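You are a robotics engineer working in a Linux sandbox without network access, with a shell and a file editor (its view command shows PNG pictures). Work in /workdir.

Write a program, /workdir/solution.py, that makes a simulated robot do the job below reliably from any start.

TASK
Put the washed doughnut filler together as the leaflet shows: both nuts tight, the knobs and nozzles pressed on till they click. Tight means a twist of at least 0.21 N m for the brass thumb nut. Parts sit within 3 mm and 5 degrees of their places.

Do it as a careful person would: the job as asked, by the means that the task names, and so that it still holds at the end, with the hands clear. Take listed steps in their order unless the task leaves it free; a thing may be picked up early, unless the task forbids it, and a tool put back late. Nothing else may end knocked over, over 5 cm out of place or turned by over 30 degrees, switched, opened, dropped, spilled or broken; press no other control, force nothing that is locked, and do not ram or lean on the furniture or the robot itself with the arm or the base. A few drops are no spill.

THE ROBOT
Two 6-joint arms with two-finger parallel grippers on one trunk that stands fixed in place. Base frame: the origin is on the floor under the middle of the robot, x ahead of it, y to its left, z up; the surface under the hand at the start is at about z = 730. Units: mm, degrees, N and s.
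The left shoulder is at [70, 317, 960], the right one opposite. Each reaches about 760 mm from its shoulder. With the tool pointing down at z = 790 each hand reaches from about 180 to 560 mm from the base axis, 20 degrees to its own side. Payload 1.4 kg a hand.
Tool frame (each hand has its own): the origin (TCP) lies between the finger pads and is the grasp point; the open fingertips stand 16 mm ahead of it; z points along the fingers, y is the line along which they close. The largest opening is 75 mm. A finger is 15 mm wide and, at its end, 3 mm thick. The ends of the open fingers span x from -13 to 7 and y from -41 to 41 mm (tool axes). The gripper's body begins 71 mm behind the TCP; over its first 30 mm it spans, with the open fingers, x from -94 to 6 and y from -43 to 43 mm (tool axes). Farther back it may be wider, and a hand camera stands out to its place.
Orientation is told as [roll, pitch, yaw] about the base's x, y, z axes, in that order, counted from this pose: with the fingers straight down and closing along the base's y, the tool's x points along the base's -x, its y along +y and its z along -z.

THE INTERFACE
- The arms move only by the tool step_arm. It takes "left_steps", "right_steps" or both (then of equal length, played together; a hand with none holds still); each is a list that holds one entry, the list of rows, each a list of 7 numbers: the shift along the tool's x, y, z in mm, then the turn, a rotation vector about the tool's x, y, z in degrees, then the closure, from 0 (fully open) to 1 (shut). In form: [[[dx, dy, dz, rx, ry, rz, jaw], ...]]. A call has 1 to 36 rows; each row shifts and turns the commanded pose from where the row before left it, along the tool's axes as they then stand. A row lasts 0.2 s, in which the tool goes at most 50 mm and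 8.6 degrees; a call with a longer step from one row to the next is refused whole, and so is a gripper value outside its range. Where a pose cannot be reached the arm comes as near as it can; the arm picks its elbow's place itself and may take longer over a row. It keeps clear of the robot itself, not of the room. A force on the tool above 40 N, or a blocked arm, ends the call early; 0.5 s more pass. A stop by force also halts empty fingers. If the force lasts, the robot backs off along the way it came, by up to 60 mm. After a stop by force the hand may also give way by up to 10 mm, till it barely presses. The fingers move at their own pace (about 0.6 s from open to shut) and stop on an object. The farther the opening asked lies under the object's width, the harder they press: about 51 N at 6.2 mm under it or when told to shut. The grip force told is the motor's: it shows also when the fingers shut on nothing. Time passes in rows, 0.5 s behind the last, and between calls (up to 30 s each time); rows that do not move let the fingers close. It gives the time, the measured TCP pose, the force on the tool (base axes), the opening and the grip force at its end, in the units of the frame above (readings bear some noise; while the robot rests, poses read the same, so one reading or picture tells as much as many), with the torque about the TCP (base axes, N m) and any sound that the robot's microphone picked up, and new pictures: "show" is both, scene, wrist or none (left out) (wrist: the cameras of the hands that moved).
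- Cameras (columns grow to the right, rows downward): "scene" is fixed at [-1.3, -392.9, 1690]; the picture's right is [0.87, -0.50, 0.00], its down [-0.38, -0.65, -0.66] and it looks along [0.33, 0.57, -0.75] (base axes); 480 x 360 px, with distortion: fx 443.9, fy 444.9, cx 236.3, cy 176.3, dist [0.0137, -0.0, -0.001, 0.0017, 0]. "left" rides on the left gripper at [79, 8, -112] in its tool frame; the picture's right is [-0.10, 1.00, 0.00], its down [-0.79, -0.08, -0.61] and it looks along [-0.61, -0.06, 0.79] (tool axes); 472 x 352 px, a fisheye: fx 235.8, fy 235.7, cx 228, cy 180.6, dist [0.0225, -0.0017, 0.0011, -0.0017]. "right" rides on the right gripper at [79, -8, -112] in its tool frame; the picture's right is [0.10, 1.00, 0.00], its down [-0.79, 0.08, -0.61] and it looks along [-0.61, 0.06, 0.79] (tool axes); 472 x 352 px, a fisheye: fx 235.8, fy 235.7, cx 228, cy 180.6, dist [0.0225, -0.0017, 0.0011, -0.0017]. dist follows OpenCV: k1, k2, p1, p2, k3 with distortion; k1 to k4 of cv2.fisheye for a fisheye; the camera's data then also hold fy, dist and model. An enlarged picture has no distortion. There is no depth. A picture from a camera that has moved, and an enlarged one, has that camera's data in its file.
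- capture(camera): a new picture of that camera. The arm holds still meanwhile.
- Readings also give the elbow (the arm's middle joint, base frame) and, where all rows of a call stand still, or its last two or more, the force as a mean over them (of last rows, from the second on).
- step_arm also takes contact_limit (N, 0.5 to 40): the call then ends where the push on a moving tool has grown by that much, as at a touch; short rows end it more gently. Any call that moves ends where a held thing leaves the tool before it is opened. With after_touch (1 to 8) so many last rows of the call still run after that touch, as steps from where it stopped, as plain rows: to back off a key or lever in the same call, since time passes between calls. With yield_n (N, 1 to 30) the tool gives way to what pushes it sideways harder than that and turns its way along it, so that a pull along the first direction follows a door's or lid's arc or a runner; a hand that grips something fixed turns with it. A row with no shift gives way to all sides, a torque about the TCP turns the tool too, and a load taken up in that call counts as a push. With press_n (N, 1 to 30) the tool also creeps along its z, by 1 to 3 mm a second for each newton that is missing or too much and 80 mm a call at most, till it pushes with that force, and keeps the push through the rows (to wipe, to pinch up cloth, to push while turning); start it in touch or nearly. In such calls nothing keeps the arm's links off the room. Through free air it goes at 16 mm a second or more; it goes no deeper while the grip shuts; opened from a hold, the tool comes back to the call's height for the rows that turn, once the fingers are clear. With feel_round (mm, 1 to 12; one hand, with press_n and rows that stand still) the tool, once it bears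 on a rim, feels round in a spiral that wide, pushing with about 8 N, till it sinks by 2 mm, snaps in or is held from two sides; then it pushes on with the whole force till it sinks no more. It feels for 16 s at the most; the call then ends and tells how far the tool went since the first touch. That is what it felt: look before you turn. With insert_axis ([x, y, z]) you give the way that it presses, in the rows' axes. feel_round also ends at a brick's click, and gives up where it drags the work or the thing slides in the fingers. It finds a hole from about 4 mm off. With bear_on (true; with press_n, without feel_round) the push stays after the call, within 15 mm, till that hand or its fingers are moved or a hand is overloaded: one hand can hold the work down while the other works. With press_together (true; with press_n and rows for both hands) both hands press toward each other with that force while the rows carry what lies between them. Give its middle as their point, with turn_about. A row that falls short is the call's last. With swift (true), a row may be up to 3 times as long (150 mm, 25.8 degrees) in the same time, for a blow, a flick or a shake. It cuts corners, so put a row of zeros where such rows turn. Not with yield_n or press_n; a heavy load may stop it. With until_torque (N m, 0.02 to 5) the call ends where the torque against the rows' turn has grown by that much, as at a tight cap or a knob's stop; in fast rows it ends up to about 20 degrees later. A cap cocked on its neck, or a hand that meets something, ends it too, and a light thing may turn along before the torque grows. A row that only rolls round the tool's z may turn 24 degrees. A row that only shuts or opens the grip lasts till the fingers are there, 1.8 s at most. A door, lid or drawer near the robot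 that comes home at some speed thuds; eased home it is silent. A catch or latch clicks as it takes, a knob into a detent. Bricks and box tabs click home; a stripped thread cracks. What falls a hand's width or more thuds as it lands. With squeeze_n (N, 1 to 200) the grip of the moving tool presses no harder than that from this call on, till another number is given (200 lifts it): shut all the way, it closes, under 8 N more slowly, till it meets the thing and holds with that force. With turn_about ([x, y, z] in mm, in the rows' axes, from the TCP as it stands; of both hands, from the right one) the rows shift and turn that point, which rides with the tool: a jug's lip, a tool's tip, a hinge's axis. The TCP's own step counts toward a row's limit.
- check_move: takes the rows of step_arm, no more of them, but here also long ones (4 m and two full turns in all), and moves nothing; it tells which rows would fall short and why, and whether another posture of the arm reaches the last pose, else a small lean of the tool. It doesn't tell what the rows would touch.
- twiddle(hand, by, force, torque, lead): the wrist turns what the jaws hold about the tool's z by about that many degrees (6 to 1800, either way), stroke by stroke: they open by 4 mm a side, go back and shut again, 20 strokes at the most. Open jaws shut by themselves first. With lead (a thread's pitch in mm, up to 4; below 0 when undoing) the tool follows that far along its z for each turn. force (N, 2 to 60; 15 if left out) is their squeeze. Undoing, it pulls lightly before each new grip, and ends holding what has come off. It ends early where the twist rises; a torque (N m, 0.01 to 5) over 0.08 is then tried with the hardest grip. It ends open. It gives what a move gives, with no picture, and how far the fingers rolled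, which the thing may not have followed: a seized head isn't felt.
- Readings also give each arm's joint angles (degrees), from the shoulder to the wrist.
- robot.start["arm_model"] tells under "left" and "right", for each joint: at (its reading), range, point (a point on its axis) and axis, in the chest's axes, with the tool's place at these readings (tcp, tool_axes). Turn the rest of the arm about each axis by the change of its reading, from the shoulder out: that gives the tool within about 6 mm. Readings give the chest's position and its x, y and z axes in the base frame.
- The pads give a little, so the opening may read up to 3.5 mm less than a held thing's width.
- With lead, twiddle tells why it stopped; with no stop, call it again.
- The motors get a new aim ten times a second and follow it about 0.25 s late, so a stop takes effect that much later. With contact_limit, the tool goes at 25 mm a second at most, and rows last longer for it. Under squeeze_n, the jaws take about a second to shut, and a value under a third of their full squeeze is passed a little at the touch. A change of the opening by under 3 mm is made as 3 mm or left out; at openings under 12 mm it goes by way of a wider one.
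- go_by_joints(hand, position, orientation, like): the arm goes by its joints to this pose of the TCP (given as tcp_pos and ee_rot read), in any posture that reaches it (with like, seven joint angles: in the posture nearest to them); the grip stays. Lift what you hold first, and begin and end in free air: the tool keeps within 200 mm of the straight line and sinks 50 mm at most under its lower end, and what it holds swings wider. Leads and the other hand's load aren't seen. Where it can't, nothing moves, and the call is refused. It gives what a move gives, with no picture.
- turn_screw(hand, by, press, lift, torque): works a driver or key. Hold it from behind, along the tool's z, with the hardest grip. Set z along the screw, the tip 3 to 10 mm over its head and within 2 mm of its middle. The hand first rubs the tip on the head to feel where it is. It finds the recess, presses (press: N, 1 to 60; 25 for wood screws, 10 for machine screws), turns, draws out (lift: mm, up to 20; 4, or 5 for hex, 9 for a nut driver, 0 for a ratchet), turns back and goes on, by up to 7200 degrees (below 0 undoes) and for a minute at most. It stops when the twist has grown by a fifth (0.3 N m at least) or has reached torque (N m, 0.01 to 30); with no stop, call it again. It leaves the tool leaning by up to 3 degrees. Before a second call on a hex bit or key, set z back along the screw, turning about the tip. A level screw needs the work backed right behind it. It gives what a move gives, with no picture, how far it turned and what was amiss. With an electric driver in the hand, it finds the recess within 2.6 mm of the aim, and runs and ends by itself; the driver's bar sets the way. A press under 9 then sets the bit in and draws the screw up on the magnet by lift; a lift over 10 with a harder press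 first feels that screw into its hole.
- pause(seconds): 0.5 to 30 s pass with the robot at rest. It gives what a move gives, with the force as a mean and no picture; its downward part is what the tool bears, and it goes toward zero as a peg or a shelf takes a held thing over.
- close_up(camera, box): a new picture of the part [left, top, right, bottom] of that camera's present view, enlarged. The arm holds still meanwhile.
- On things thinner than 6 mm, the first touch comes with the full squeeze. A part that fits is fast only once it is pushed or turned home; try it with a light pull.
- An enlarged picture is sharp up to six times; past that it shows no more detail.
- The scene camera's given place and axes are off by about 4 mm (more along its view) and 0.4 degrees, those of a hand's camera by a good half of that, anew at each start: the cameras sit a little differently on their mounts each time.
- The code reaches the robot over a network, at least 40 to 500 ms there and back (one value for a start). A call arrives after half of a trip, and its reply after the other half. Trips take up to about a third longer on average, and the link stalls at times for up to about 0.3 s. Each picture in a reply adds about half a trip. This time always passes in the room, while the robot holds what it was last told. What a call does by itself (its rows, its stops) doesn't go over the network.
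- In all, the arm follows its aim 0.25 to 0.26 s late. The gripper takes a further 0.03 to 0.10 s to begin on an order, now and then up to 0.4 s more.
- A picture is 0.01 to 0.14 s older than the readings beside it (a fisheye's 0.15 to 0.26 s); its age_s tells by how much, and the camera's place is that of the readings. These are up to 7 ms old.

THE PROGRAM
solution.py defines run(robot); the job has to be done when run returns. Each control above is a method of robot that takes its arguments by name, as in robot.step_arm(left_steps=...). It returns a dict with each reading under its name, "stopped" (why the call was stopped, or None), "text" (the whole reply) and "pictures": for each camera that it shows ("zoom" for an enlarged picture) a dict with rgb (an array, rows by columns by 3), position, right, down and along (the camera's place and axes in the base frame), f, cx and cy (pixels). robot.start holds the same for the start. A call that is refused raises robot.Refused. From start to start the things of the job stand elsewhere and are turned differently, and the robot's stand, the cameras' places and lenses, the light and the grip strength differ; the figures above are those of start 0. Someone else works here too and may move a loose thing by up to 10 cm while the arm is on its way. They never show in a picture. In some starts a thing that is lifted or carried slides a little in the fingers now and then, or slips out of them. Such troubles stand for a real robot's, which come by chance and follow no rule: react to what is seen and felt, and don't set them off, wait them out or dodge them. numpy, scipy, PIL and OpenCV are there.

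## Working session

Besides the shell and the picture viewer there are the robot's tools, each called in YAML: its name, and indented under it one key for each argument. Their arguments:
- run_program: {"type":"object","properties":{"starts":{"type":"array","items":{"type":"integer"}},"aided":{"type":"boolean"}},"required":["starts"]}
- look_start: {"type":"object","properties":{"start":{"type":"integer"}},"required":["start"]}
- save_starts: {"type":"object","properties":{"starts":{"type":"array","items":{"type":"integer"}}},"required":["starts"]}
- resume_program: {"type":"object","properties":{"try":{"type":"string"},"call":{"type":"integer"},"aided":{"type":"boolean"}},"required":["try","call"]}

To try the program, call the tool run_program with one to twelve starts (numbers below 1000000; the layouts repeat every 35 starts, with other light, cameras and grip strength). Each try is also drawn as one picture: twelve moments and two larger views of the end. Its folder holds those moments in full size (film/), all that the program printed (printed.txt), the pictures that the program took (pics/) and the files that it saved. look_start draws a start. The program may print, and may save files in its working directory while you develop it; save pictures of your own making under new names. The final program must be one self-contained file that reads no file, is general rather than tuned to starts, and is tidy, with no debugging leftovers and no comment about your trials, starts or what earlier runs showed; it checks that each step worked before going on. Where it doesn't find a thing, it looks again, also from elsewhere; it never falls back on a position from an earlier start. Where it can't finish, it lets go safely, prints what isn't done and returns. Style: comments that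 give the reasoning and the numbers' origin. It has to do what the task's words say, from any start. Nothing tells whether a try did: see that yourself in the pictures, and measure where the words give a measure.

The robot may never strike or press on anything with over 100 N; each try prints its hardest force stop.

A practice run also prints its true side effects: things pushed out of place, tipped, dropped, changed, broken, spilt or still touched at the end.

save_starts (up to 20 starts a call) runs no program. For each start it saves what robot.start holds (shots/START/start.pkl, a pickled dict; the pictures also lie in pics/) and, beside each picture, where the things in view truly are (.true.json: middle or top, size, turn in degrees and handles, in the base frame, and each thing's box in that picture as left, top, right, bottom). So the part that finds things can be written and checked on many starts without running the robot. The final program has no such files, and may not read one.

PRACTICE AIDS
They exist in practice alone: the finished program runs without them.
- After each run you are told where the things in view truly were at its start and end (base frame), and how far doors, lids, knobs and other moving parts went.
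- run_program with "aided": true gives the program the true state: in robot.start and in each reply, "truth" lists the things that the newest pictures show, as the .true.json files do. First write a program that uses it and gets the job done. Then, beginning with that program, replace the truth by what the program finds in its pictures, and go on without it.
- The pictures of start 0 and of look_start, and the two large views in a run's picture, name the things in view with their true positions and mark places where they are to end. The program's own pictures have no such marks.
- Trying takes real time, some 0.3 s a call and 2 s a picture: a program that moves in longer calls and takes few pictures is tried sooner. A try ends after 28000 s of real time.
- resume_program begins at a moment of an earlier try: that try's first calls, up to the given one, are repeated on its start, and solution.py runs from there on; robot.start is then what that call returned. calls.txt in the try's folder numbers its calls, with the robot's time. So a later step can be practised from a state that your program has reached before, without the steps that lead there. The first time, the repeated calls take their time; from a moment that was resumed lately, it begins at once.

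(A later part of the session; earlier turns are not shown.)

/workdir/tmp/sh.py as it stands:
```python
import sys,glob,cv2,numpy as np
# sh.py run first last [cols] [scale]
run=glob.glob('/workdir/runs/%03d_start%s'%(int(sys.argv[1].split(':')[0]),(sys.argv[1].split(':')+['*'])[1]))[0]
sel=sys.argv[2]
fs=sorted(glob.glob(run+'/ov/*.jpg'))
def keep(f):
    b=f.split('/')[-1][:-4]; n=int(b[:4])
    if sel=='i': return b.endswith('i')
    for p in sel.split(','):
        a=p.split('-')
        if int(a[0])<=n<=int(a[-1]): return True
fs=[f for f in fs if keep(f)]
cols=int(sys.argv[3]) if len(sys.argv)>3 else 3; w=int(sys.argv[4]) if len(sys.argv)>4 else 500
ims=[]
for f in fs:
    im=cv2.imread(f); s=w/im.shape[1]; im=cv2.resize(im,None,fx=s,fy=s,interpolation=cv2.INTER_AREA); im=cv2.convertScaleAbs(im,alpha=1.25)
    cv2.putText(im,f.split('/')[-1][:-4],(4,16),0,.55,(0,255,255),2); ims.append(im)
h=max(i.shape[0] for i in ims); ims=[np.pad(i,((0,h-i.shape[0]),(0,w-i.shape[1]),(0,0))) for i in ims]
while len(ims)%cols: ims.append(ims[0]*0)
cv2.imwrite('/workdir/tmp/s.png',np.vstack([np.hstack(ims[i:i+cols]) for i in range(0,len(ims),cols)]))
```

View /workdir/tmp/s.png

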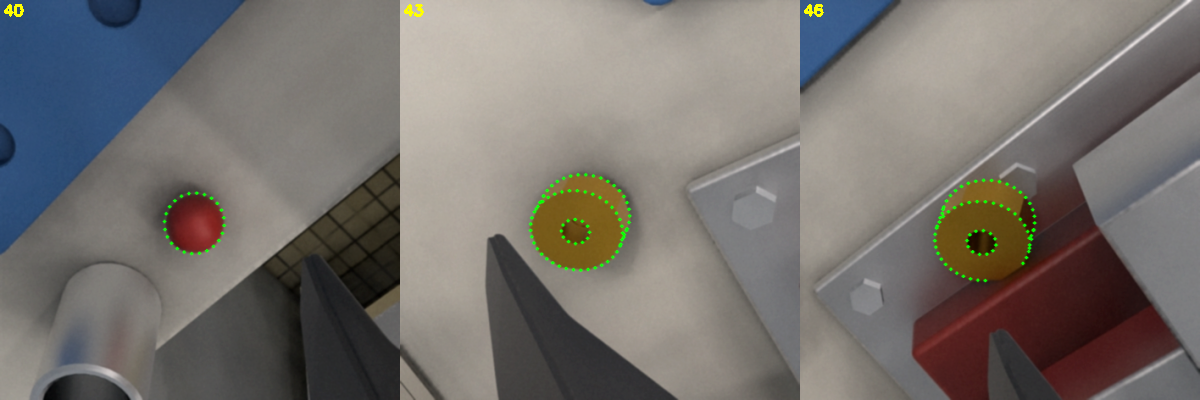

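run_program:
  starts: [2,38,39,8,45,11,12,13,14,16,17,18]

```text
start 2: the program ran to its end; ended at 2107 s after 1025 calls; force stops 1, the hardest at 40 N; side effects: none; picture: runs/039_start2/film.png
truly, at the start (base frame, mm): red valve ball middle [580.0, 451.0, 739.0], turned 5.0 degrees; steel barrel middle [303.0, 421.0, 760.0], turned 76.0 degrees; white piston middle [497.0, 576.0, 796.0], turned -91.0 degrees; red valve ball middle [415.0, 649.0, 739.0], turned 39.0 degrees; steel barrel middle [604.0, 551.0, 760.0], turned -34.0 degrees; white piston middle [496.0, 521.0, 796.0], turned -91.0 degrees; red valve ball middle [561.0, 358.0, 739.0], turned 79.0 degrees; steel barrel middle [291.0, 282.0, 760.0], turned -83.0 degrees; white piston middle [495.0, 466.0, 796.0], turned -91.0 degrees; grey clamp plate middle [397.0, -56.0, 760.0], turned -11.0 degrees; red press bar middle [384.0, -123.0, 760.0], turned -11.0 degrees; black knob middle [332.0, 580.0, 763.0], turned -91.0 degrees; white nozzle middle [320.0, 34.0, 750.0], turned -101.0 degrees; black knob middle [331.0, 525.0, 762.0], turned -91.0 degrees; white nozzle middle [330.0, 88.0, 750.0], turned -101.0 degrees; black knob middle [330.0, 470.0, 762.0], turned -91.0 degrees
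truly, at the end (base frame, mm): steel barrel middle [424.0, 275.0, 827.0], turned 150.0 degrees; white piston middle [424.0, 220.0, 861.0], turned -105.0 degrees; steel barrel middle [425.0, 220.0, 827.0], turned -35.0 degrees; white piston middle [425.0, 275.0, 860.0], turned -136.0 degrees; steel barrel middle [424.0, 330.0, 827.0], turned -54.0 degrees; white piston middle [424.0, 331.0, 860.0], turned 89.0 degrees; grey clamp plate middle [424.0, 276.0, 859.0], turned 90.0 degrees; red press bar middle [425.0, 276.0, 902.0], turned -90.0 degrees; black knob middle [424.0, 220.0, 921.0], turned 89.0 degrees; white nozzle middle [353.0, 330.0, 779.0], turned -89.0 degrees; black knob middle [425.0, 275.0, 921.0], turned 165.0 degrees; white nozzle middle [353.0, 220.0, 780.0], turned -89.0 degrees; black knob middle [424.0, 331.0, 921.0], turned 15.0 degrees; white nozzle middle [353.0, 275.0, 780.0], turned -90.0 degrees; brass thumb nut middle [425.0, 377.0, 873.0], turned 11.0 degrees; brass thumb nut middle [425.0, 173.0, 873.0], turned 170.0 degrees
all done

start 38: the program ran to its end; ended at 845 s after 417 calls; force stops 0; side effects: none; picture: runs/039_start38/film.png
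truly, at the start (base frame, mm): red valve ball middle [385.0, 658.0, 739.0], turned -14.0 degrees; steel barrel middle [282.0, 601.0, 760.0], turned 58.0 degrees; white piston middle [578.0, 582.0, 796.0], turned -87.0 degrees; red valve ball middle [664.0, 591.0, 739.0], turned 45.0 degrees; steel barrel middle [413.0, 385.0, 760.0], turned -10.0 degrees; white piston middle [581.0, 528.0, 796.0], turned -87.0 degrees; red valve ball middle [289.0, 347.0, 739.0], turned 117.0 degrees; steel barrel middle [544.0, 683.0, 760.0], turned -29.0 degrees; white piston middle [584.0, 473.0, 796.0], turned -87.0 degrees; grey clamp plate middle [422.0, -72.0, 760.0], turned -5.0 degrees; red press bar middle [416.0, -140.0, 760.0], turned -5.0 degrees; black knob middle [413.0, 573.0, 763.0], turned -87.0 degrees; white nozzle middle [334.0, 9.0, 750.0], turned -95.0 degrees; black knob middle [416.0, 518.0, 762.0], turned -87.0 degrees; white nozzle middle [339.0, 64.0, 750.0], turned -95.0 degrees; black knob middle [419.0, 463.0, 762.0], turned -87.0 degrees
truly, at the end (base frame, mm): steel barrel middle [474.0, 275.0, 827.0], turned 74.0 degrees; white piston middle [345.0, 184.0, 790.0], turned -60.0 degrees; steel barrel middle [474.0, 330.0, 827.0], turned -40.0 degrees; white piston middle [346.0, 289.0, 790.0], turned -105.0 degrees; steel barrel middle [475.0, 220.0, 827.0], turned -89.0 degrees; white piston middle [584.0, 473.0, 796.0], turned -87.0 degrees; grey clamp plate middle [474.0, 274.0, 859.0], turned -90.0 degrees; red press bar middle [416.0, -140.0, 760.0], turned -5.0 degrees; black knob middle [485.0, 570.0, 757.0], turned -109.0 degrees; white nozzle middle [334.0, 9.0, 750.0], turned -95.0 degrees; black knob middle [416.0, 518.0, 762.0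], turned -87.0 degrees; white nozzle middle [339.0, 64.0, 750.0], turned -95.0 degrees; black knob middle [419.0, 463.0, 762.0], turned -87.0 degrees; white nozzle middle [473.0, 53.0, 750.0], turned -95.0 degrees; brass thumb nut middle [475.0, 377.0, 880.0], turned -78.0 degrees; brass thumb nut middle [343.0, 133.0, 744.0], turned -2.0 degrees
rned[votes[:, i].argmax()] for i in peaks(votes.max(0), shifts, count, 2)]
                                                                     ~~~~~^^^^^^^^^^^^^^^^^^^^^^^^^^^^^^^^
  File "/workdir/src/g_search.py", line 15, in peaks
    while len(found) < count and len(scores) and scores.max() > 0:
                                 ~~~^^^^^^^^
TypeError: object of type 'numpy.int64' has no len()

start 39: the program ran to its end; ended at 1368 s after 835 calls; force stops 0; side effects: none; picture: runs/039_start39/film.png
truly, at the start (base frame, mm): red valve ball middle [497.0, 622.0, 739.0], turned 110.0 degrees; steel barrel middle [540.0, 481.0, 760.0], turned 145.0 degrees; white piston middle [482.0, 545.0, 796.0], turned -92.0 degrees; red valve ball middle [304.0, 204.0, 739.0], turned 5.0 degrees; steel barrel middle [557.0, 354.0, 760.0], turned 45.0 degrees; white piston middle [481.0, 490.0, 796.0], turned -92.0 degrees; red valve ball middle [324.0, 617.0, 739.0], turned 177.0 degrees; steel barrel middle [232.0, 350.0, 760.0], turned 117.0 degrees; white piston middle [479.0, 435.0, 796.0], turned -92.0 degrees; grey clamp plate middle [372.0, -106.0, 760.0], turned 8.0 degrees; red press bar middle [382.0, -173.0, 760.0], turned 8.0 degrees; black knob middle [317.0, 550.0, 763.0], turned -92.0 degrees; white nozzle middle [269.0, -46.0, 750.0], turned -82.0 degrees; black knob middle [316.0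, 495.0, 762.0], turned -92.0 degrees; white nozzle middle [261.0, 8.0, 750.0], turned -82.0 degrees; black knob middle [314.0, 440.0, 762.0], turned -92.0 degrees
truly, at the end (base frame, mm): steel barrel middle [374.0, 281.0, 827.0], turned 131.0 degrees; white piston middle [374.0, 170.0, 861.0], turned -135.0 degrees; steel barrel middle [374.0, 170.0, 827.0], turned 90.0 degrees; white piston middle [374.0, 225.0, 860.0], turned -89.0 degrees; steel barrel middle [374.0, 225.0, 827.0], turned -164.0 degrees; white piston middle [374.0, 280.0, 860.0], turned -45.0 degrees; grey clamp plate middle [374.0, 225.0, 859.0], turned -90.0 degrees; red press bar middle [374.0, 225.0, 902.0], turned -90.0 degrees; black knob middle [374.0, 225.0, 921.0], turned -60.0 degrees; white nozzle middle [303.0, 280.0, 779.0], turned -91.0 degrees; black knob middle [374.0, 170.0, 921.0], turned -46.0 degrees; white nozzle middle [303.0, 170.0, 780.0], turned -91.0 degrees; black knob middle [374.0, 280.0, 921.0], turned -91.0 degrees; white nozzle middle [303.0, 225.0, 780.0], turned -91.0 degrees; brass thumb nut middle [375.0, 327.0, 873.0], turned -76.0 degrees; brass thumb nut middle [375.0, 123.0, 873.0], turned 111.0 degrees
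all done

start 8: the program ran to its end; ended at 1470 s after 797 calls; force stops 0; side effects: none; picture: runs/039_start8/film.png
truly, at the start (base frame, mm): red valve ball middle [351.0, 617.0, 739.0], turned 5.0 degrees; steel barrel middle [176.0, 563.0, 760.0], turned 98.0 degrees; white piston middle [470.0, 535.0, 796.0], turned -90.0 degrees; red valve ball middle [219.0, 338.0, 739.0], turned 30.0 degrees; steel barrel middle [536.0, 360.0, 760.0], turned -101.0 degrees; white piston middle [470.0, 480.0, 796.0], turned -90.0 degrees; red valve ball middle [181.0, 515.0, 739.0], turned 127.0 degrees; steel barrel middle [287.0, 239.0, 760.0], turned 30.0 degrees; white piston middle [470.0, 425.0, 796.0], turned -90.0 degrees; grey clamp plate middle [341.0, -108.0, 760.0], turned -1.0 degrees; red press bar middle [340.0, -176.0, 760.0], turned -1.0 degrees; black knob middle [305.0, 535.0, 763.0], turned -90.0 degrees; white nozzle middle [249.0, -33.0, 750.0], turned -91.0 degrees; black knob middle [305.0, 480.0, 762.0], turned -90.0 degrees; white nozzle middle [249.0, 22.0, 750.0], turned -91.0 degrees; black knob middle [305.0, 425.0, 762.0], turned -90.0 degrees
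truly, at the end (base frame, mm): steel barrel middle [375.0, 170.0, 827.0], turned 113.0 degrees; white piston middle [374.0, 225.0, 860.0], turned -105.0 degrees; steel barrel middle [375.0, 280.0, 827.0], turned -40.0 degrees; white piston middle [374.0, 169.0, 861.0], turned 60.0 degrees; steel barrel middle [374.0, 225.0, 827.0], turned 26.0 degrees; white piston middle [375.0, 280.0, 860.0], turned 60.0 degrees; grey clamp plate middle [375.0, 225.0, 859.0], turned 90.0 degrees; red press bar middle [375.0, 225.0, 902.0], turned -90.0 degrees; black knob middle [374.0, 225.0, 921.0], turned 0.0 degrees; white nozzle middle [232.0, 644.0, 739.0], turned 26.0 degrees; black knob middle [374.0, 169.0, 921.0], turned -15.0 degrees; white nozzle middle [249.0, 22.0, 750.0], turned -91.0 degrees; black knob middle [375.0, 280.0, 921.0], turned 0.0 degrees; white nozzle middle [303.0, 225.0, 780.0], turned -90.0 degrees; brass thumb nut middle [375.0, 123.0, 873.0], turned 114.0 degrees; brass thumb nut middle [375.0, 327.0, 873.0], turned 146.0 degrees
rned[votes[:, i].argmax()] for i in peaks(votes.max(0), shifts, count, 2)]
                                                                     ~~~~~^^^^^^^^^^^^^^^^^^^^^^^^^^^^^^^^
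  File "/workdir/src/g_search.py", line 15, in peaks
    while len(found) < count and len(scores) and scores.max() > 0:
                                 ~~~^^^^^^^^
TypeError: object of type 'numpy.int64' has no len()

start 45: the program ran to its end; ended at 325 s after 186 calls; force stops 0; side effects: filler barrel1 is still touched; picture: runs/039_start45/film.png
truly, at the start (base frame, mm): red valve ball middle [358.0, 683.0, 739.0], turned -47.0 degrees; steel barrel middle [424.0, 411.0, 766.0], turned 70.0 degrees; white piston middle [425.0, 566.0, 796.0], turned -94.0 degrees; red valve ball middle [259.0, 257.0, 739.0], turned -178.0 degrees; steel barrel middle [483.0, 443.0, 760.0], turned -24.0 degrees; white piston middle [422.0, 511.0, 796.0], turned -94.0 degrees; red valve ball middle [557.0, 521.0, 739.0], turned 160.0 degrees; steel barrel middle [270.0, 168.0, 760.0], turned 123.0 degrees; white piston middle [418.0, 456.0, 796.0], turned -94.0 degrees; grey clamp plate middle [323.0, -38.0, 760.0], turned -5.0 degrees; red press bar middle [317.0, -106.0, 760.0], turned -5.0 degrees; black knob middle [261.0, 577.0, 763.0], turned -94.0 degrees; white nozzle middle [236.0, 44.0, 750.0], turned -95.0 degrees; black knob middle [257.0, 522.0, 762.0], turned -94.0 degrees; white nozzle middle [241.0, 99.0, 750.0], turned -95.0 degrees; black knob middle [253.0, 467.0, 762.0], turned -94.0 degrees
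truly, at the end (base frame, mm): red valve ball middle [376.0, 219.0, 786.0], turned -90.0 degrees; steel barrel middle [423.0, 410.0, 771.0], turned 72.0 degrees; white piston middle [425.0, 566.0, 796.0], turned -94.0 degrees; steel barrel middle [374.0, 330.0, 827.0], turned -24.0 degrees; white piston middle [422.0, 511.0, 796.0], turned -94.0 degrees; steel barrel middle [374.0, 275.0, 827.0], turned -164.0 degrees; white piston middle [418.0, 456.0, 796.0], turned -93.0 degrees; grey clamp plate middle [323.0, -38.0, 760.0], turned -5.0 degrees; red press bar middle [317.0, -106.0, 760.0], turned -5.0 degrees; black knob middle [261.0, 577.0, 763.0], turned -94.0 degrees; white nozzle middle [236.0, 44.0, 750.0], turned -95.0 degrees; black knob middle [257.0, 522.0, 762.0], turned -94.0 degrees; white nozzle middle [241.0, 99.0, 750.0], turned -95.0 degrees; black knob middle [253.0, 467.0, 762.0], turned -94.0 degrees; white nozzle middle [375.0, 87.0, 750.0], turned -95.0 degrees; brass thumb nut middle [313.0, 30.0, 750.0], turned 9.0 degrees
 seat)
    ~~~~~~~~~~^^^^^^^^^^^
  File "/workdir/src/j_hands.py", line 122, in bring
    arm.travel(shift((seat.depth - seat.short + 16) * self.mouth(seat)[:3, 2]) @ tools[0])
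    ~~~~~~~~~~^^^^^^^^^^^^^^^^^^^^^^^^^^^^^^^^^^^^^^^^^^^^^^^^^^^^^^^^^^^^^^^^^^^^^^^^^^^^
  File "/workdir/src/f_arm.py", line 309, in travel
    raise Mishap("there is no clear way")
harness.Mishap: there is no clear way

start 11: the program ran to its end; ended at 1665 s after 870 calls; force stops 0; side effects: none; picture: runs/039_start11/film.png
truly, at the start (base frame, mm): red valve ball middle [613.0, 484.0, 739.0], turned -72.0 degrees; steel barrel middle [266.0, 592.0, 760.0], turned 176.0 degrees; white piston middle [530.0, 528.0, 796.0], turned -93.0 degrees; red valve ball middle [229.0, 413.0, 739.0], turned -26.0 degrees; steel barrel middle [575.0, 234.0, 760.0], turned 31.0 degrees; white piston middle [527.0, 473.0, 796.0], turned -93.0 degrees; red valve ball middle [301.0, 110.0, 739.0], turned -33.0 degrees; steel barrel middle [286.0, 328.0, 760.0], turned -73.0 degrees; white piston middle [524.0, 418.0, 796.0], turned -93.0 degrees; grey clamp plate middle [375.0, -91.0, 760.0], turned 4.0 degrees; red press bar middle [380.0, -159.0, 760.0], turned 4.0 degrees; black knob middle [365.0, 535.0, 763.0], turned -93.0 degrees; white nozzle middle [276.0, -25.0, 750.0], turned -86.0 degrees; black knob middle [362.0, 481.0, 762.0], turned -93.0 degrees; white nozzle middle [272.0, 30.0, 750.0], turned -86.0 degrees; black knob middle [360.0, 426.0, 762.0], turned -93.0 degrees
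truly, at the end (base frame, mm): steel barrel middle [424.0, 280.0, 827.0], turned 87.0 degrees; white piston middle [424.0, 171.0, 861.0], turned -30.0 degrees; steel barrel middle [424.0, 170.0, 827.0], turned 76.0 degrees; white piston middle [424.0, 280.0, 860.0], turned -74.0 degrees; steel barrel middle [425.0, 225.0, 827.0], turned 4.0 degrees; white piston middle [425.0, 224.0, 860.0], turned 44.0 degrees; grey clamp plate middle [424.0, 225.0, 859.0], turned -90.0 degrees; red press bar middle [425.0, 225.0, 902.0], turned -90.0 degrees; black knob middle [424.0, 171.0, 921.0], turned -45.0 degrees; white nozzle middle [353.0, 280.0, 780.0], turned -90.0 degrees; black knob middle [425.0, 224.0, 921.0], turned -60.0 degrees; white nozzle middle [353.0, 170.0, 780.0], turned -90.0 degrees; black knob middle [424.0, 280.0, 921.0], turned -44.0 degrees; white nozzle middle [353.0, 225.0, 781.0], turned -90.0 degrees; brass thumb nut middle [425.0, 123.0, 873.0], turned -42.0 degrees; brass thumb nut middle [425.0, 327.0, 873.0], turned -38.0 degrees
all done

start 12: the program ran to its end; ended at 1480 s after 809 calls; force stops 0; side effects: none; picture: runs/039_start12/film.png
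truly, at the start (base frame, mm): red valve ball middle [519.0, 427.0, 739.0], turned -169.0 degrees; steel barrel middle [367.0, 662.0, 760.0], turned -32.0 degrees; white piston middle [470.0, 611.0, 796.0], turned -87.0 degrees; red valve ball middle [265.0, 383.0, 739.0], turned 82.0 degrees; steel barrel middle [323.0, 442.0, 760.0], turned 84.0 degrees; white piston middle [473.0, 556.0, 796.0], turned -87.0 degrees; red valve ball middle [563.0, 634.0, 739.0], turned 114.0 degrees; steel barrel middle [386.0, 496.0, 776.0], turned -87.0 degrees; white piston middle [476.0, 501.0, 796.0], turned -87.0 degrees; grey clamp plate middle [484.0, -58.0, 760.0], turned 7.0 degrees; red press bar middle [492.0, -125.0, 760.0], turned 7.0 degrees; black knob middle [306.0, 602.0, 763.0], turned -87.0 degrees; white nozzle middle [382.0, 4.0, 750.0], turned -83.0 degrees; black knob middle [309.0, 547.0, 762.0], turned -87.0 degrees; white nozzle middle [375.0, 59.0, 750.0], turned -83.0 degrees; black knob middle [312.0, 492.0, 762.0], turned -87.0 degrees
truly, at the end (base frame, mm): steel barrel middle [424.0, 220.0, 827.0], turned -137.0 degrees; white piston middle [424.0, 220.0, 861.0], turned -135.0 degrees; steel barrel middle [425.0, 330.0, 827.0], turned 158.0 degrees; white piston middle [425.0, 275.0, 860.0], turned -120.0 degrees; steel barrel middle [425.0, 275.0, 827.0], turned -86.0 degrees; white piston middle [425.0, 330.0, 860.0], turned 90.0 degrees; grey clamp plate middle [424.0, 274.0, 859.0], turned -90.0 degrees; red press bar middle [424.0, 275.0, 902.0], turned -91.0 degrees; black knob middle [425.0, 330.0, 921.0], turned 15.0 degrees; white nozzle middle [353.0, 275.0, 780.0], turned -90.0 degrees; black knob middle [425.0, 275.0, 921.0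], turned 0.0 degrees; white nozzle middle [353.0, 330.0, 780.0], turned -90.0 degrees; black knob middle [424.0, 220.0, 921.0], turned -1.0 degrees; white nozzle middle [353.0, 220.0, 780.0], turned -90.0 degrees; brass thumb nut middle [425.0, 173.0, 873.0], turned -18.0 degrees; brass thumb nut middle [425.0, 377.0, 873.0], turned -139.0 degrees
all done

start 13: the program ran to its end; ended at 1689 s after 949 calls; force stops 0; side effects: filler nozzle3 is still touched; filler plate is still touched; picture: runs/039_start13/film.png
truly, at the start (base frame, mm): red valve ball middle [577.0, 500.0, 739.0], turned -162.0 degrees; steel barrel middle [437.0, 427.0, 760.0], turned -29.0 degrees; white piston middle [520.0, 585.0, 796.0], turned -90.0 degrees; red valve ball middle [258.0, 352.0, 739.0], turned 122.0 degrees; steel barrel middle [516.0, 651.0, 760.0], turned -159.0 degrees; white piston middle [520.0, 530.0, 796.0], turned -90.0 degrees; steel barrel middle [273.0, 415.0, 760.0], turned 79.0 degrees; white piston middle [520.0, 475.0, 796.0], turned -90.0 degrees; grey clamp plate middle [402.0, -13.0, 760.0], turned 0.0 degrees; red press bar middle [402.0, -81.0, 760.0], turned 0.0 degrees; black knob middle [355.0, 585.0, 763.0], turned -90.0 degrees; white nozzle middle [308.0, 61.0, 750.0], turned -90.0 degrees; black knob middle [355.0, 530.0, 762.0], turned -90.0 degrees; white nozzle middle [308.0, 116.0, 750.0], turned -90.0 degrees; black knob middle [355.0, 475.0, 762.0], turned -90.0 degrees; white nozzle middle [443.0, 116.0, 750.0], turned -90.0 degrees
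truly, at the end (base frame, mm): steel barrel middle [426.0, 330.0, 827.0], turned -137.0 degrees; white piston middle [424.0, 220.0, 861.0], turned -30.0 degrees; steel barrel middle [424.0, 220.0, 827.0], turned -159.0 degrees; white piston middle [426.0, 330.0, 860.0], turned 89.0 degrees; steel barrel middle [425.0, 275.0, 827.0], turned 154.0 degrees; white piston middle [424.0, 274.0, 860.0], turned 0.0 degrees; grey clamp plate middle [425.0, 275.0, 859.0], turned 90.0 degrees; red press bar middle [425.0, 275.0, 902.0], turned -91.0 degrees; black knob middle [426.0, 330.0, 921.0], turned 60.0 degrees; white nozzle middle [353.0, 275.0, 780.0], turned -90.0 degrees; black knob middle [424.0, 274.0, 921.0], turned 14.0 degrees; white nozzle middle [353.0, 329.0, 780.0], turned -89.0 degrees; black knob middle [424.0, 220.0, 921.0], turned 0.0 degrees; white nozzle middle [325.0, 330.0, 761.0], turned -90.0 degrees; brass thumb nut middle [425.0, 173.0, 873.0], turned 61.0 degrees; brass thumb nut middle [425.0, 377.0, 873.0], turned -60.0 degrees
 seat)
    ~~~~~~~~~~^^^^^^^^^^^
  File "/workdir/src/j_hands.py", line 122, in bring
    arm.travel(shift((seat.depth - seat.short + 16) * self.mouth(seat)[:3, 2]) @ tools[0])
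    ~~~~~~~~~~^^^^^^^^^^^^^^^^^^^^^^^^^^^^^^^^^^^^^^^^^^^^^^^^^^^^^^^^^^^^^^^^^^^^^^^^^^^^
  File "/workdir/src/f_arm.py", line 309, in travel
    raise Mishap("there is no clear way")
harness.Mishap: there is no clear way

start 14: the program ran to its end; ended at 1454 s after 820 calls; force stops 0; side effects: none; picture: runs/039_start14/film.png
truly, at the start (base frame, mm): red valve ball middle [616.0, 538.0, 739.0], turned 84.0 degrees; steel barrel middle [599.0, 419.0, 760.0], turned 7.0 degrees; white piston middle [512.0, 581.0, 796.0], turned -88.0 degrees; red valve ball middle [233.0, 565.0, 739.0], turned 36.0 degrees; steel barrel middle [355.0, 408.0, 760.0], turned -143.0 degrees; white piston middle [514.0, 527.0, 796.0], turned -88.0 degrees; red valve ball middle [229.0, 278.0, 739.0], turned 151.0 degrees; steel barrel middle [476.0, 666.0, 760.0], turned 34.0 degrees; white piston middle [515.0, 472.0, 796.0], turned -88.0 degrees; grey clamp plate middle [394.0, -77.0, 760.0], turned -1.0 degrees; red press bar middle [392.0, -145.0, 760.0], turned -1.0 degrees; black knob middle [347.0, 577.0, 763.0], turned -88.0 degrees; white nozzle middle [302.0, -1.0, 750.0], turned -91.0 degrees; black knob middle [349.0, 522.0, 762.0], turned -88.0 degrees; white nozzle middle [303.0, 54.0, 750.0], turned -91.0 degrees; black knob middle [350.0, 467.0, 762.0], turned -88.0 degrees
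truly, at the end (base frame, mm): steel barrel middle [424.0, 330.0, 827.0], turned -37.0 degrees; white piston middle [424.0, 219.0, 861.0], turned -45.0 degrees; steel barrel middle [425.0, 275.0, 827.0], turned 127.0 degrees; white piston middle [424.0, 330.0, 860.0], turned -1.0 degrees; steel barrel middle [424.0, 219.0, 827.0], turned 50.0 degrees; white piston middle [424.0, 274.0, 860.0], turned -30.0 degrees; grey clamp plate middle [425.0, 275.0, 859.0], turned 90.0 degrees; red press bar middle [424.0, 275.0, 902.0], turned -90.0 degrees; black knob middle [424.0, 330.0, 921.0], turned -60.0 degrees; white nozzle middle [353.0, 330.0, 780.0], turned -90.0 degrees; black knob middle [424.0, 274.0, 921.0], turned -15.0 degrees; white nozzle middle [353.0, 220.0, 780.0], turned -90.0 degrees; black knob middle [424.0, 219.0, 921.0], turned -45.0 degrees; white nozzle middle [353.0, 275.0, 780.0], turned -90.0 degrees; brass thumb nut middle [425.0, 377.0, 873.0], turned 136.0 degrees; brass thumb nut middle [425.0, 173.0, 873.0], turned -13.0 degrees
all done

start 16: the program ran to its end; ended at 1666 s after 936 calls; force stops 0; side effects: none; picture: runs/039_start16/film.png
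truly, at the start (base frame, mm): steel barrel middle [376.0, 647.0, 760.0], turned -117.0 degrees; white piston middle [520.0, 585.0, 796.0], turned -90.0 degrees; red valve ball middle [390.0, 421.0, 739.0], turned 94.0 degrees; steel barrel middle [240.0, 364.0, 760.0], turned -163.0 degrees; white piston middle [520.0, 530.0, 796.0], turned -90.0 degrees; red valve ball middle [273.0, 184.0, 739.0], turned -4.0 degrees; steel barrel middle [612.0, 336.0, 760.0], turned -153.0 degrees; white piston middle [520.0, 475.0, 796.0], turned -90.0 degrees; grey clamp plate middle [433.0, -44.0, 760.0], turned -11.0 degrees; red press bar middle [420.0, -111.0, 760.0], turned -11.0 degrees; black knob middle [355.0, 585.0, 763.0], turned -90.0 degrees; white nozzle middle [355.0, 46.0, 750.0], turned -101.0 degrees; black knob middle [355.0, 530.0, 762.0], turned -90.0 degrees; white nozzle middle [365.0, 100.0, 750.0], turned -101.0 degrees; black knob middle [355.0, 475.0, 762.0], turned -90.0 degrees; white nozzle middle [498.0, 75.0, 750.0], turned -101.0 degrees
truly, at the end (base frame, mm): steel barrel middle [424.0, 329.0, 827.0], turned 136.0 degrees; white piston middle [424.0, 220.0, 861.0], turned -46.0 degrees; steel barrel middle [425.0, 275.0, 827.0], turned -88.0 degrees; white piston middle [425.0, 329.0, 860.0], turned -107.0 degrees; steel barrel middle [424.0, 220.0, 827.0], turned -77.0 degrees; white piston middle [425.0, 275.0, 861.0], turned -1.0 degrees; grey clamp plate middle [425.0, 275.0, 859.0], turned 90.0 degrees; red press bar middle [424.0, 275.0, 902.0], turned -91.0 degrees; black knob middle [424.0, 220.0, 921.0], turned -75.0 degrees; white nozzle middle [353.0, 275.0, 780.0], turned -90.0 degrees; black knob middle [425.0, 329.0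, 921.0], turned 0.0 degrees; white nozzle middle [353.0, 330.0, 779.0], turned -90.0 degrees; black knob middle [425.0, 275.0, 921.0], turned 0.0 degrees; white nozzle middle [353.0, 220.0, 780.0], turned -90.0 degrees; brass thumb nut middle [425.0, 173.0, 873.0], turned -139.0 degrees; brass thumb nut middle [425.0, 377.0, 873.0], turned 28.0 degrees
all done

start 17: the program ran to its end; ended at 1464 s after 787 calls; force stops 0; side effects: none; picture: runs/039_start17/film.png
truly, at the start (base frame, mm): red valve ball middle [240.0, 404.0, 739.0], turned -149.0 degrees; steel barrel middle [224.0, 654.0, 760.0], turned -50.0 degrees; white piston middle [520.0, 585.0, 796.0], turned -90.0 degrees; steel barrel middle [611.0, 317.0, 760.0], turned 156.0 degrees; white piston middle [520.0, 530.0, 796.0], turned -90.0 degrees; red valve ball middle [392.0, 685.0, 739.0], turned 122.0 degrees; steel barrel middle [233.0, 548.0, 760.0], turned 90.0 degrees; white piston middle [520.0, 475.0, 796.0], turned -90.0 degrees; grey clamp plate middle [482.0, -56.0, 760.0], turned 4.0 degrees; red press bar middle [486.0, -123.0, 760.0], turned 4.0 degrees; black knob middle [355.0, 585.0, 763.0], turned -90.0 degrees; white nozzle middle [384.0, 12.0, 750.0], turned -86.0 degrees; black knob middle [355.0, 530.0, 762.0], turned -90.0 degrees; white nozzle middle [380.0, 67.0, 750.0], turned -86.0 degrees; black knob middle [355.0, 475.0, 762.0], turned -90.0 degrees; white nozzle middle [515.0, 76.0, 750.0], turned -86.0 degrees
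truly, at the end (base frame, mm): steel barrel middle [425.0, 330.0, 827.0], turned -48.0 degrees; white piston middle [424.0, 220.0, 861.0], turned -30.0 degrees; steel barrel middle [424.0, 220.0, 827.0], turned -114.0 degrees; white piston middle [425.0, 330.0, 860.0], turned 91.0 degrees; steel barrel middle [425.0, 275.0, 827.0], turned 94.0 degrees; white piston middle [424.0, 275.0, 860.0], turned -135.0 degrees; grey clamp plate middle [424.0, 275.0, 859.0], turned 90.0 degrees; red press bar middle [424.0, 276.0, 902.0], turned -90.0 degrees; black knob middle [424.0, 220.0, 921.0], turned -45.0 degrees; white nozzle middle [353.0, 275.0, 780.0], turned -90.0 degrees; black knob middle [425.0, 330.0, 921.0], turned -90.0 degrees; white nozzle middle [353.0, 330.0, 780.0], turned -90.0 degrees; black knob middle [424.0, 275.0, 921.0], turned -120.0 degrees; white nozzle middle [353.0, 220.0, 780.0], turned -90.0 degrees; brass thumb nut middle [425.0, 377.0, 873.0], turned -110.0 degrees; brass thumb nut middle [425.0, 173.0, 873.0], turned 65.0 degrees
all done

start 18: the program ran to its end; ended at 362 s after 182 calls; force stops 0; side effects: none; picture: runs/039_start18/film.png
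truly, at the start (base frame, mm): red valve ball middle [222.0, 330.0, 739.0], turned 93.0 degrees; steel barrel middle [388.0, 654.0, 760.0], turned -24.0 degrees; white piston middle [469.0, 559.0, 796.0], turned -89.0 degrees; red valve ball middle [607.0, 418.0, 739.0], turned -4.0 degrees; steel barrel middle [252.0, 615.0, 760.0], turned 56.0 degrees; white piston middle [469.0, 504.0, 796.0], turned -89.0 degrees; red valve ball middle [284.0, 361.0, 739.0], turned -10.0 degrees; steel barrel middle [357.0, 389.0, 760.0], turned 51.0 degrees; white piston middle [470.0, 449.0, 796.0], turned -89.0 degrees; grey clamp plate middle [441.0, -48.0, 760.0], turned 12.0 degrees; red press bar middle [455.0, -114.0, 760.0], turned 12.0 degrees; black knob middle [304.0, 556.0, 763.0], turned -89.0 degrees; white nozzle middle [333.0, 4.0, 750.0], turned -78.0 degrees; black knob middle [304.0, 501.0, 762.0], turned -89.0 degrees; white nozzle middle [321.0, 58.0, 750.0], turned -78.0 degrees; black knob middle [305.0, 446.0, 762.0], turned -89.0 degrees
truly, at the end (base frame, mm): steel barrel middle [478.0, 662.0, 760.0], turned -21.0 degrees; white piston middle [469.0, 559.0, 796.0], turned -89.0 degrees; steel barrel middle [425.0, 275.0, 827.0], turned 56.0 degrees; white piston middle [469.0, 504.0, 796.0], turned -89.0 degrees; steel barrel middle [357.0, 389.0, 760.0], turned 51.0 degrees; white piston middle [310.0, 172.0, 790.0], turned -90.0 degrees; grey clamp plate middle [441.0, -48.0, 760.0], turned 12.0 degrees; red press bar middle [455.0, -114.0, 760.0], turned 12.0 degrees; black knob middle [304.0, 556.0, 763.0], turned -89.0 degrees; white nozzle middle [333.0, 4.0, 750.0], turned -78.0 degrees; black knob middle [304.0, 501.0, 762.0], turned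 -89.0 degrees; white nozzle middle [321.0, 58.0, 750.0], turned -78.0 degrees; black knob middle [305.0, 446.0, 762.0], turned -89.0 degrees; white nozzle middle [453.0, 87.0, 750.0], turned -78.0 degrees; brass thumb nut middle [244.0, 237.0, 738.0], turned 139.0 degrees; brass thumb nut middle [359.0, 284.0, 738.0], turned 137.0 degrees
rned[votes[:, i].argmax()] for i in peaks(votes.max(0), shifts, count, 2)]
                                                                     ~~~~~^^^^^^^^^^^^^^^^^^^^^^^^^^^^^^^^
  File "/workdir/src/g_search.py", line 15, in peaks
    while len(found) < count and len(scores) and scores.max() > 0:
                                 ~~~^^^^^^^^
TypeError: object of type 'numpy.int64' has no len()
```

```bash
cd /workdir; for s in 2 38 39 8 45 11 12 13 14 16 17 18; do echo "== $s"; grep -e MISHAP -e "STOP" -e "^.\{19\}push" runs/039_start$s/dev.log | cut -c1-130 | awk '!seen[substr($0,20)]++' | head -8; done; W=150 ./lg 039 13 860 960 | grep -v -e " slide " -e " tap " | tail -42 | head -34
```

```text
== 2
 107  251  57  412 push 7.93 30 [0.26 0.97 0.  ]
 115  269  58  427 push 7.97 30 [0.26 0.97 0.  ]
 134  326  62  500 push 1.85 30 [0. 1. 0.]
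 225  518  68  760 MISHAP the piston does not go in
 872 1811 125 2346   call step_arm {} STOP stopped in row 1 (left hand): the force on the tool passed its limit at 40 N (the readi
 876 1817 125 2352 MISHAP stopped in row 1 (left hand): the force on the tool passed its limit at 40 N (the readings are from afte
== 38
 352  734  99  927 MISHAP the nut is not where it was
 390  825 113 1002 MISHAP no nut is to be seen
 396  835 113 1010 MISHAP a move was refused: it found no way there; nothing moved
 400  840 113 1015 MISHAP the arm fell short
== 39
== 8
 273  494  85  725 MISHAP the nut is not where it was
 789 1447 147 1948 MISHAP the nozzle is not where it was
== 45
 186  325  67  522 MISHAP there is no clear way
== 11
 178  355  66  531 MISHAP the barrel is not where it was
 273  535  99  741 push 3.12 30 [-0. -1.  0.]
 281  558 101  758 push 3.33 30 [0.5  0.87 0.  ]
== 12
== 13
 790 1404 140 2018 MISHAP the nozzle is not where it was
 893 1591 170 2279 MISHAP the nozzle does not go in
 949 1689 185 2404 MISHAP there is no clear way
== 14
== 16
 259  440  80  665 push 9.20 130 [-0. -1.  0.]
 267  458  82  682 push 9.60 130 [-0. -1.  0.]
 288  510  88  745 push 8.47 105 [-0. -1.  0.]
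 311  566  95  815 push 8.32 80 [-0. -1.  0.]
 330  616 101  879 push 6.87 55 [-0. -1.  0.]
 351  668 107  946 MISHAP the nut lies where it cannot be got at
 898 1604 161 2128 MISHAP the fingers missed the nozzle
== 17
== 18
 174  343  65  525 MISHAP the barrel is not where it was
862 refit nozzle(322,340,780|z -1.00,-0.02,0) [0.59 0.59 0.60 0.41 0.36]
893 MISHAP the nozzle does not go in
897 refit nozzle(280,722,756|z -0.49,-0.85,-0.18) [0.56 0.56 0.56 0.33 0.34]
899 refit nozzle(279,721,745|z -0.49,-0.85,-0.18) [0.67 0.67 0.60 0.43 0.38]
899 inhand [-0.21 0.1 0.35 0.07 -0.34 0.08] 2.39
905 plan left False 5.80 nozzle(277,720,738|z -0.49,-0.85,-0.17) (8,0,-14|z -0.79,0,-0.61) (344,341,780|z -1.00,-0.02,0)
909 refit nozzle(284,729,738|z -0.49,-0.85,-0.18) [0.10 0.41 0.41 0.31 0.37]
909 pick nozzle(284,729,738|z -0.49,-0.85,-0.18) (290,739,749|z 0.37,0.64,-0.67) [ 6.59 8.84 0.8 0.39 -0.22 0.3 ] 4.20
915 gripped 20.10 22
919 refit nozzle(306,341,778|z -1.00,-0.02,0.02) [0.34 0.38 0.34 0.41 0.27]
921 refit nozzle(317,340,780|z -1.00,-0.02,0.02) [0.46 0.46 0.53 0.34 0.27]
921 inhand [ 4.09 0.11 -4.9 0.01 1.83 0.01] 0.06
931 refit nozzle(337,341,781|z -1.00,-0.02,0.01) [0.42 0.42 0.44 0.39 0.44]
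931 half on [0.85 0.3 6.96] 0.59
931 prod [0.04 0.04] (297,335,785|z 0.16,0,-0.99)
936 touch [2.51 0.38 0.75]
937 call step_arm heard: snap F=[0, -0, -0.3] T=[0.07, 0.06, 0.03] w=0.0
937 thrust 13 1 (304,338,787|z 0.18,0.01,-0.98)
941 refit nozzle(343,341,781|z -1.00,-0.02,0.01) [0.48 0.45 0.49 0.33 0.48]
941 placed [ 1.34 -0.18 1.24] 0.45
941 STEP 23 put on a nozzle
941 plan left True 14.23 nozzle(318,339,739|z -0.99,0.01,-0.16) (6,0,-16|z -0.94,0,-0.34) (277,720,738|z -0.49,-0.85,-0.17)
945 refit nozzle(318,339,739|z -0.99,0.01,-0.16) [0.42 0.42 0.24 0.30 0.31]
945 pick nozzle(318,339,739|z -0.99,0.01,-0.16) (333,339,748|z 0.49,-0.01,-0.87) [ 0.09 -0.06 0.21 0. 0.05 -0.31] 2.63
948 gripped 20.50 22
949 MISHAP there is no clear way
949 MISHAP there is no clear way
949 MISHAP there is no clear way
949 MISHAP there is no clear way
949 MISHAP there is no clear way
949 MISHAP there is no clear way
949 MISHAP there is no clear way
949 MISHAP there is no clear way
949 MISHAP there is no clear way
```

```bash
cd /workdir; W=150 ./lg 039 13 745 893 | grep -v -e " slide " | grep -v "refit" | cut -c1-140 | head -70; python tmp/sh.py 039:13 789-790,860-862,868,877 5 380
```

```text
747 gripped 20.90 22
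754 inhand [ 0.73 0.1 0.3 -0. 0.68 0.1 ] 8.03
764 plan left False 2.47 nozzle(284,723,738|z -0.98,0,-0.17) (8,0,-14|z -0.79,0,-0.61) (344,341,780|z -1.00,-0.02,0)
768 pick nozzle(300,723,738|z -0.98,-0.01,-0.18) (313,723,749|z 0.74,0.01,-0.67) [15.75 -0.2 0.41 0. -0.21 0.58] 6.27
772 gripped 20.10 22
778 inhand [-0.04 0.04 0.04 0.1 -0.54 0.13] 2.96
782 tap [0. 0. 0.] [-0.43 0.82 20.77] [4. 1.18 4.9 ] [-1.20 0.30 0]
790 MISHAP the nozzle is not where it was
790 scan 80 4 0 0
801 inspect nozzle [0.40 0.47 0.47 0] (319,340,738|z -0.99,0.01,-0.16)
801 plan left True 10.52 nozzle(303,125,751|z -1.00,-0.03,0.01) (10,0,-17|z -0.95,0,-0.30) (277,720,738|z -0.85,-0.49,-0.17)
805 pick nozzle(302,125,751|z -1.00,-0.02,0.01) (320,126,761|z 0.29,0.01,-0.96) [-0.53 0.53 0.08 -0. 0.22 -0.44] 2.59
808 gripped 20.90 22
814 inhand [-0.13 0.29 -2.58 0.09 2.19 0.29] 4.84
824 plan left False 4.75 nozzle(285,717,738|z -0.87,-0.45,-0.17) (4,0,-14|z -0.79,0,-0.61) (344,341,780|z -1.00,-0.02,0)
828 pick nozzle(285,717,739|z -0.87,-0.45,-0.18) (297,723,746|z 0.66,0.34,-0.67) [ 0.07 0.32 0.61 0.05 -0.1 0.01] 2.96
831 gripped 20.50 22
837 inhand [ 4.38 0.13 -6. -0.07 2.21 -0.09] -1.09
841 tap [0. 0. 0.] [-1.12 0.26 20.77] [-0.39 -1.08 19.85] [-7.50 0.20 7.70]
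844 tap [0. 0. 0.] [-0.25 -0.22 19.17] [ 0.52 -1.1 18.27] [-8.70 -0.30 9.00]
848 tap [1.3 0. 0. ] [ 1.71 -0.58 18.65] [ 1.7 -0.44 15.42] [-4.60 -0.20 2.70]
852 tap [0. 1.3 0. ] [ 0.3 1.23 18.88] [ 1.13 -0.01 15.15] [-6.40 0.50 5.20]
855 tap [-1.3 0. 0. ] [-0.85 -0.32 19.29] [-0.29 -1.04 18.55] [-13.10 0 13.30]
860 tap [-0. -1.3 0. ] [-0.83 -1.88 20.9 ] [-0.39 -2.18 20.14] [-8.40 0.60 10.40]
865 tap [0. 0. 0.] [ 0.01 0.22 18.68] [ 0.36 -1.24 17.28] [-10 -0.20 10.50]
868 tap [2.4 0. 0. ] [ 1.91 0.1 18.85] [ 1.65 -0.82 15.4 ] [-3.90 -0.20 1.70]
872 tap [1.2 2.08 0. ] [ 0.83 1.34 18.99] [ 1.64 -0.19 14.86] [-4.80 -0.10 4.70]
877 tap [-1.2 2.08 0. ] [-0.36 1.6 18.25] [ 0. -0.46 17.33] [-12.20 -0.30 11.90]
882 tap [-2.4 0. 0. ] [-1.62 -0.19 19.87] [-1.08 -0.89 19.17] [-13.10 0.10 14.40]
887 tap [-1.2 -2.08 0. ] [-1.46 -1.11 19.77] [-0.73 -1.76 19.11] [-13.80 0.60 14.60]
892 tap [ 1.2 -2.08 0. ] [ 0.62 -1.39 20.22] [ 0.72 -1.67 17.29] [-9.40 0.90 8.10]
893 MISHAP the nozzle does not go in
```

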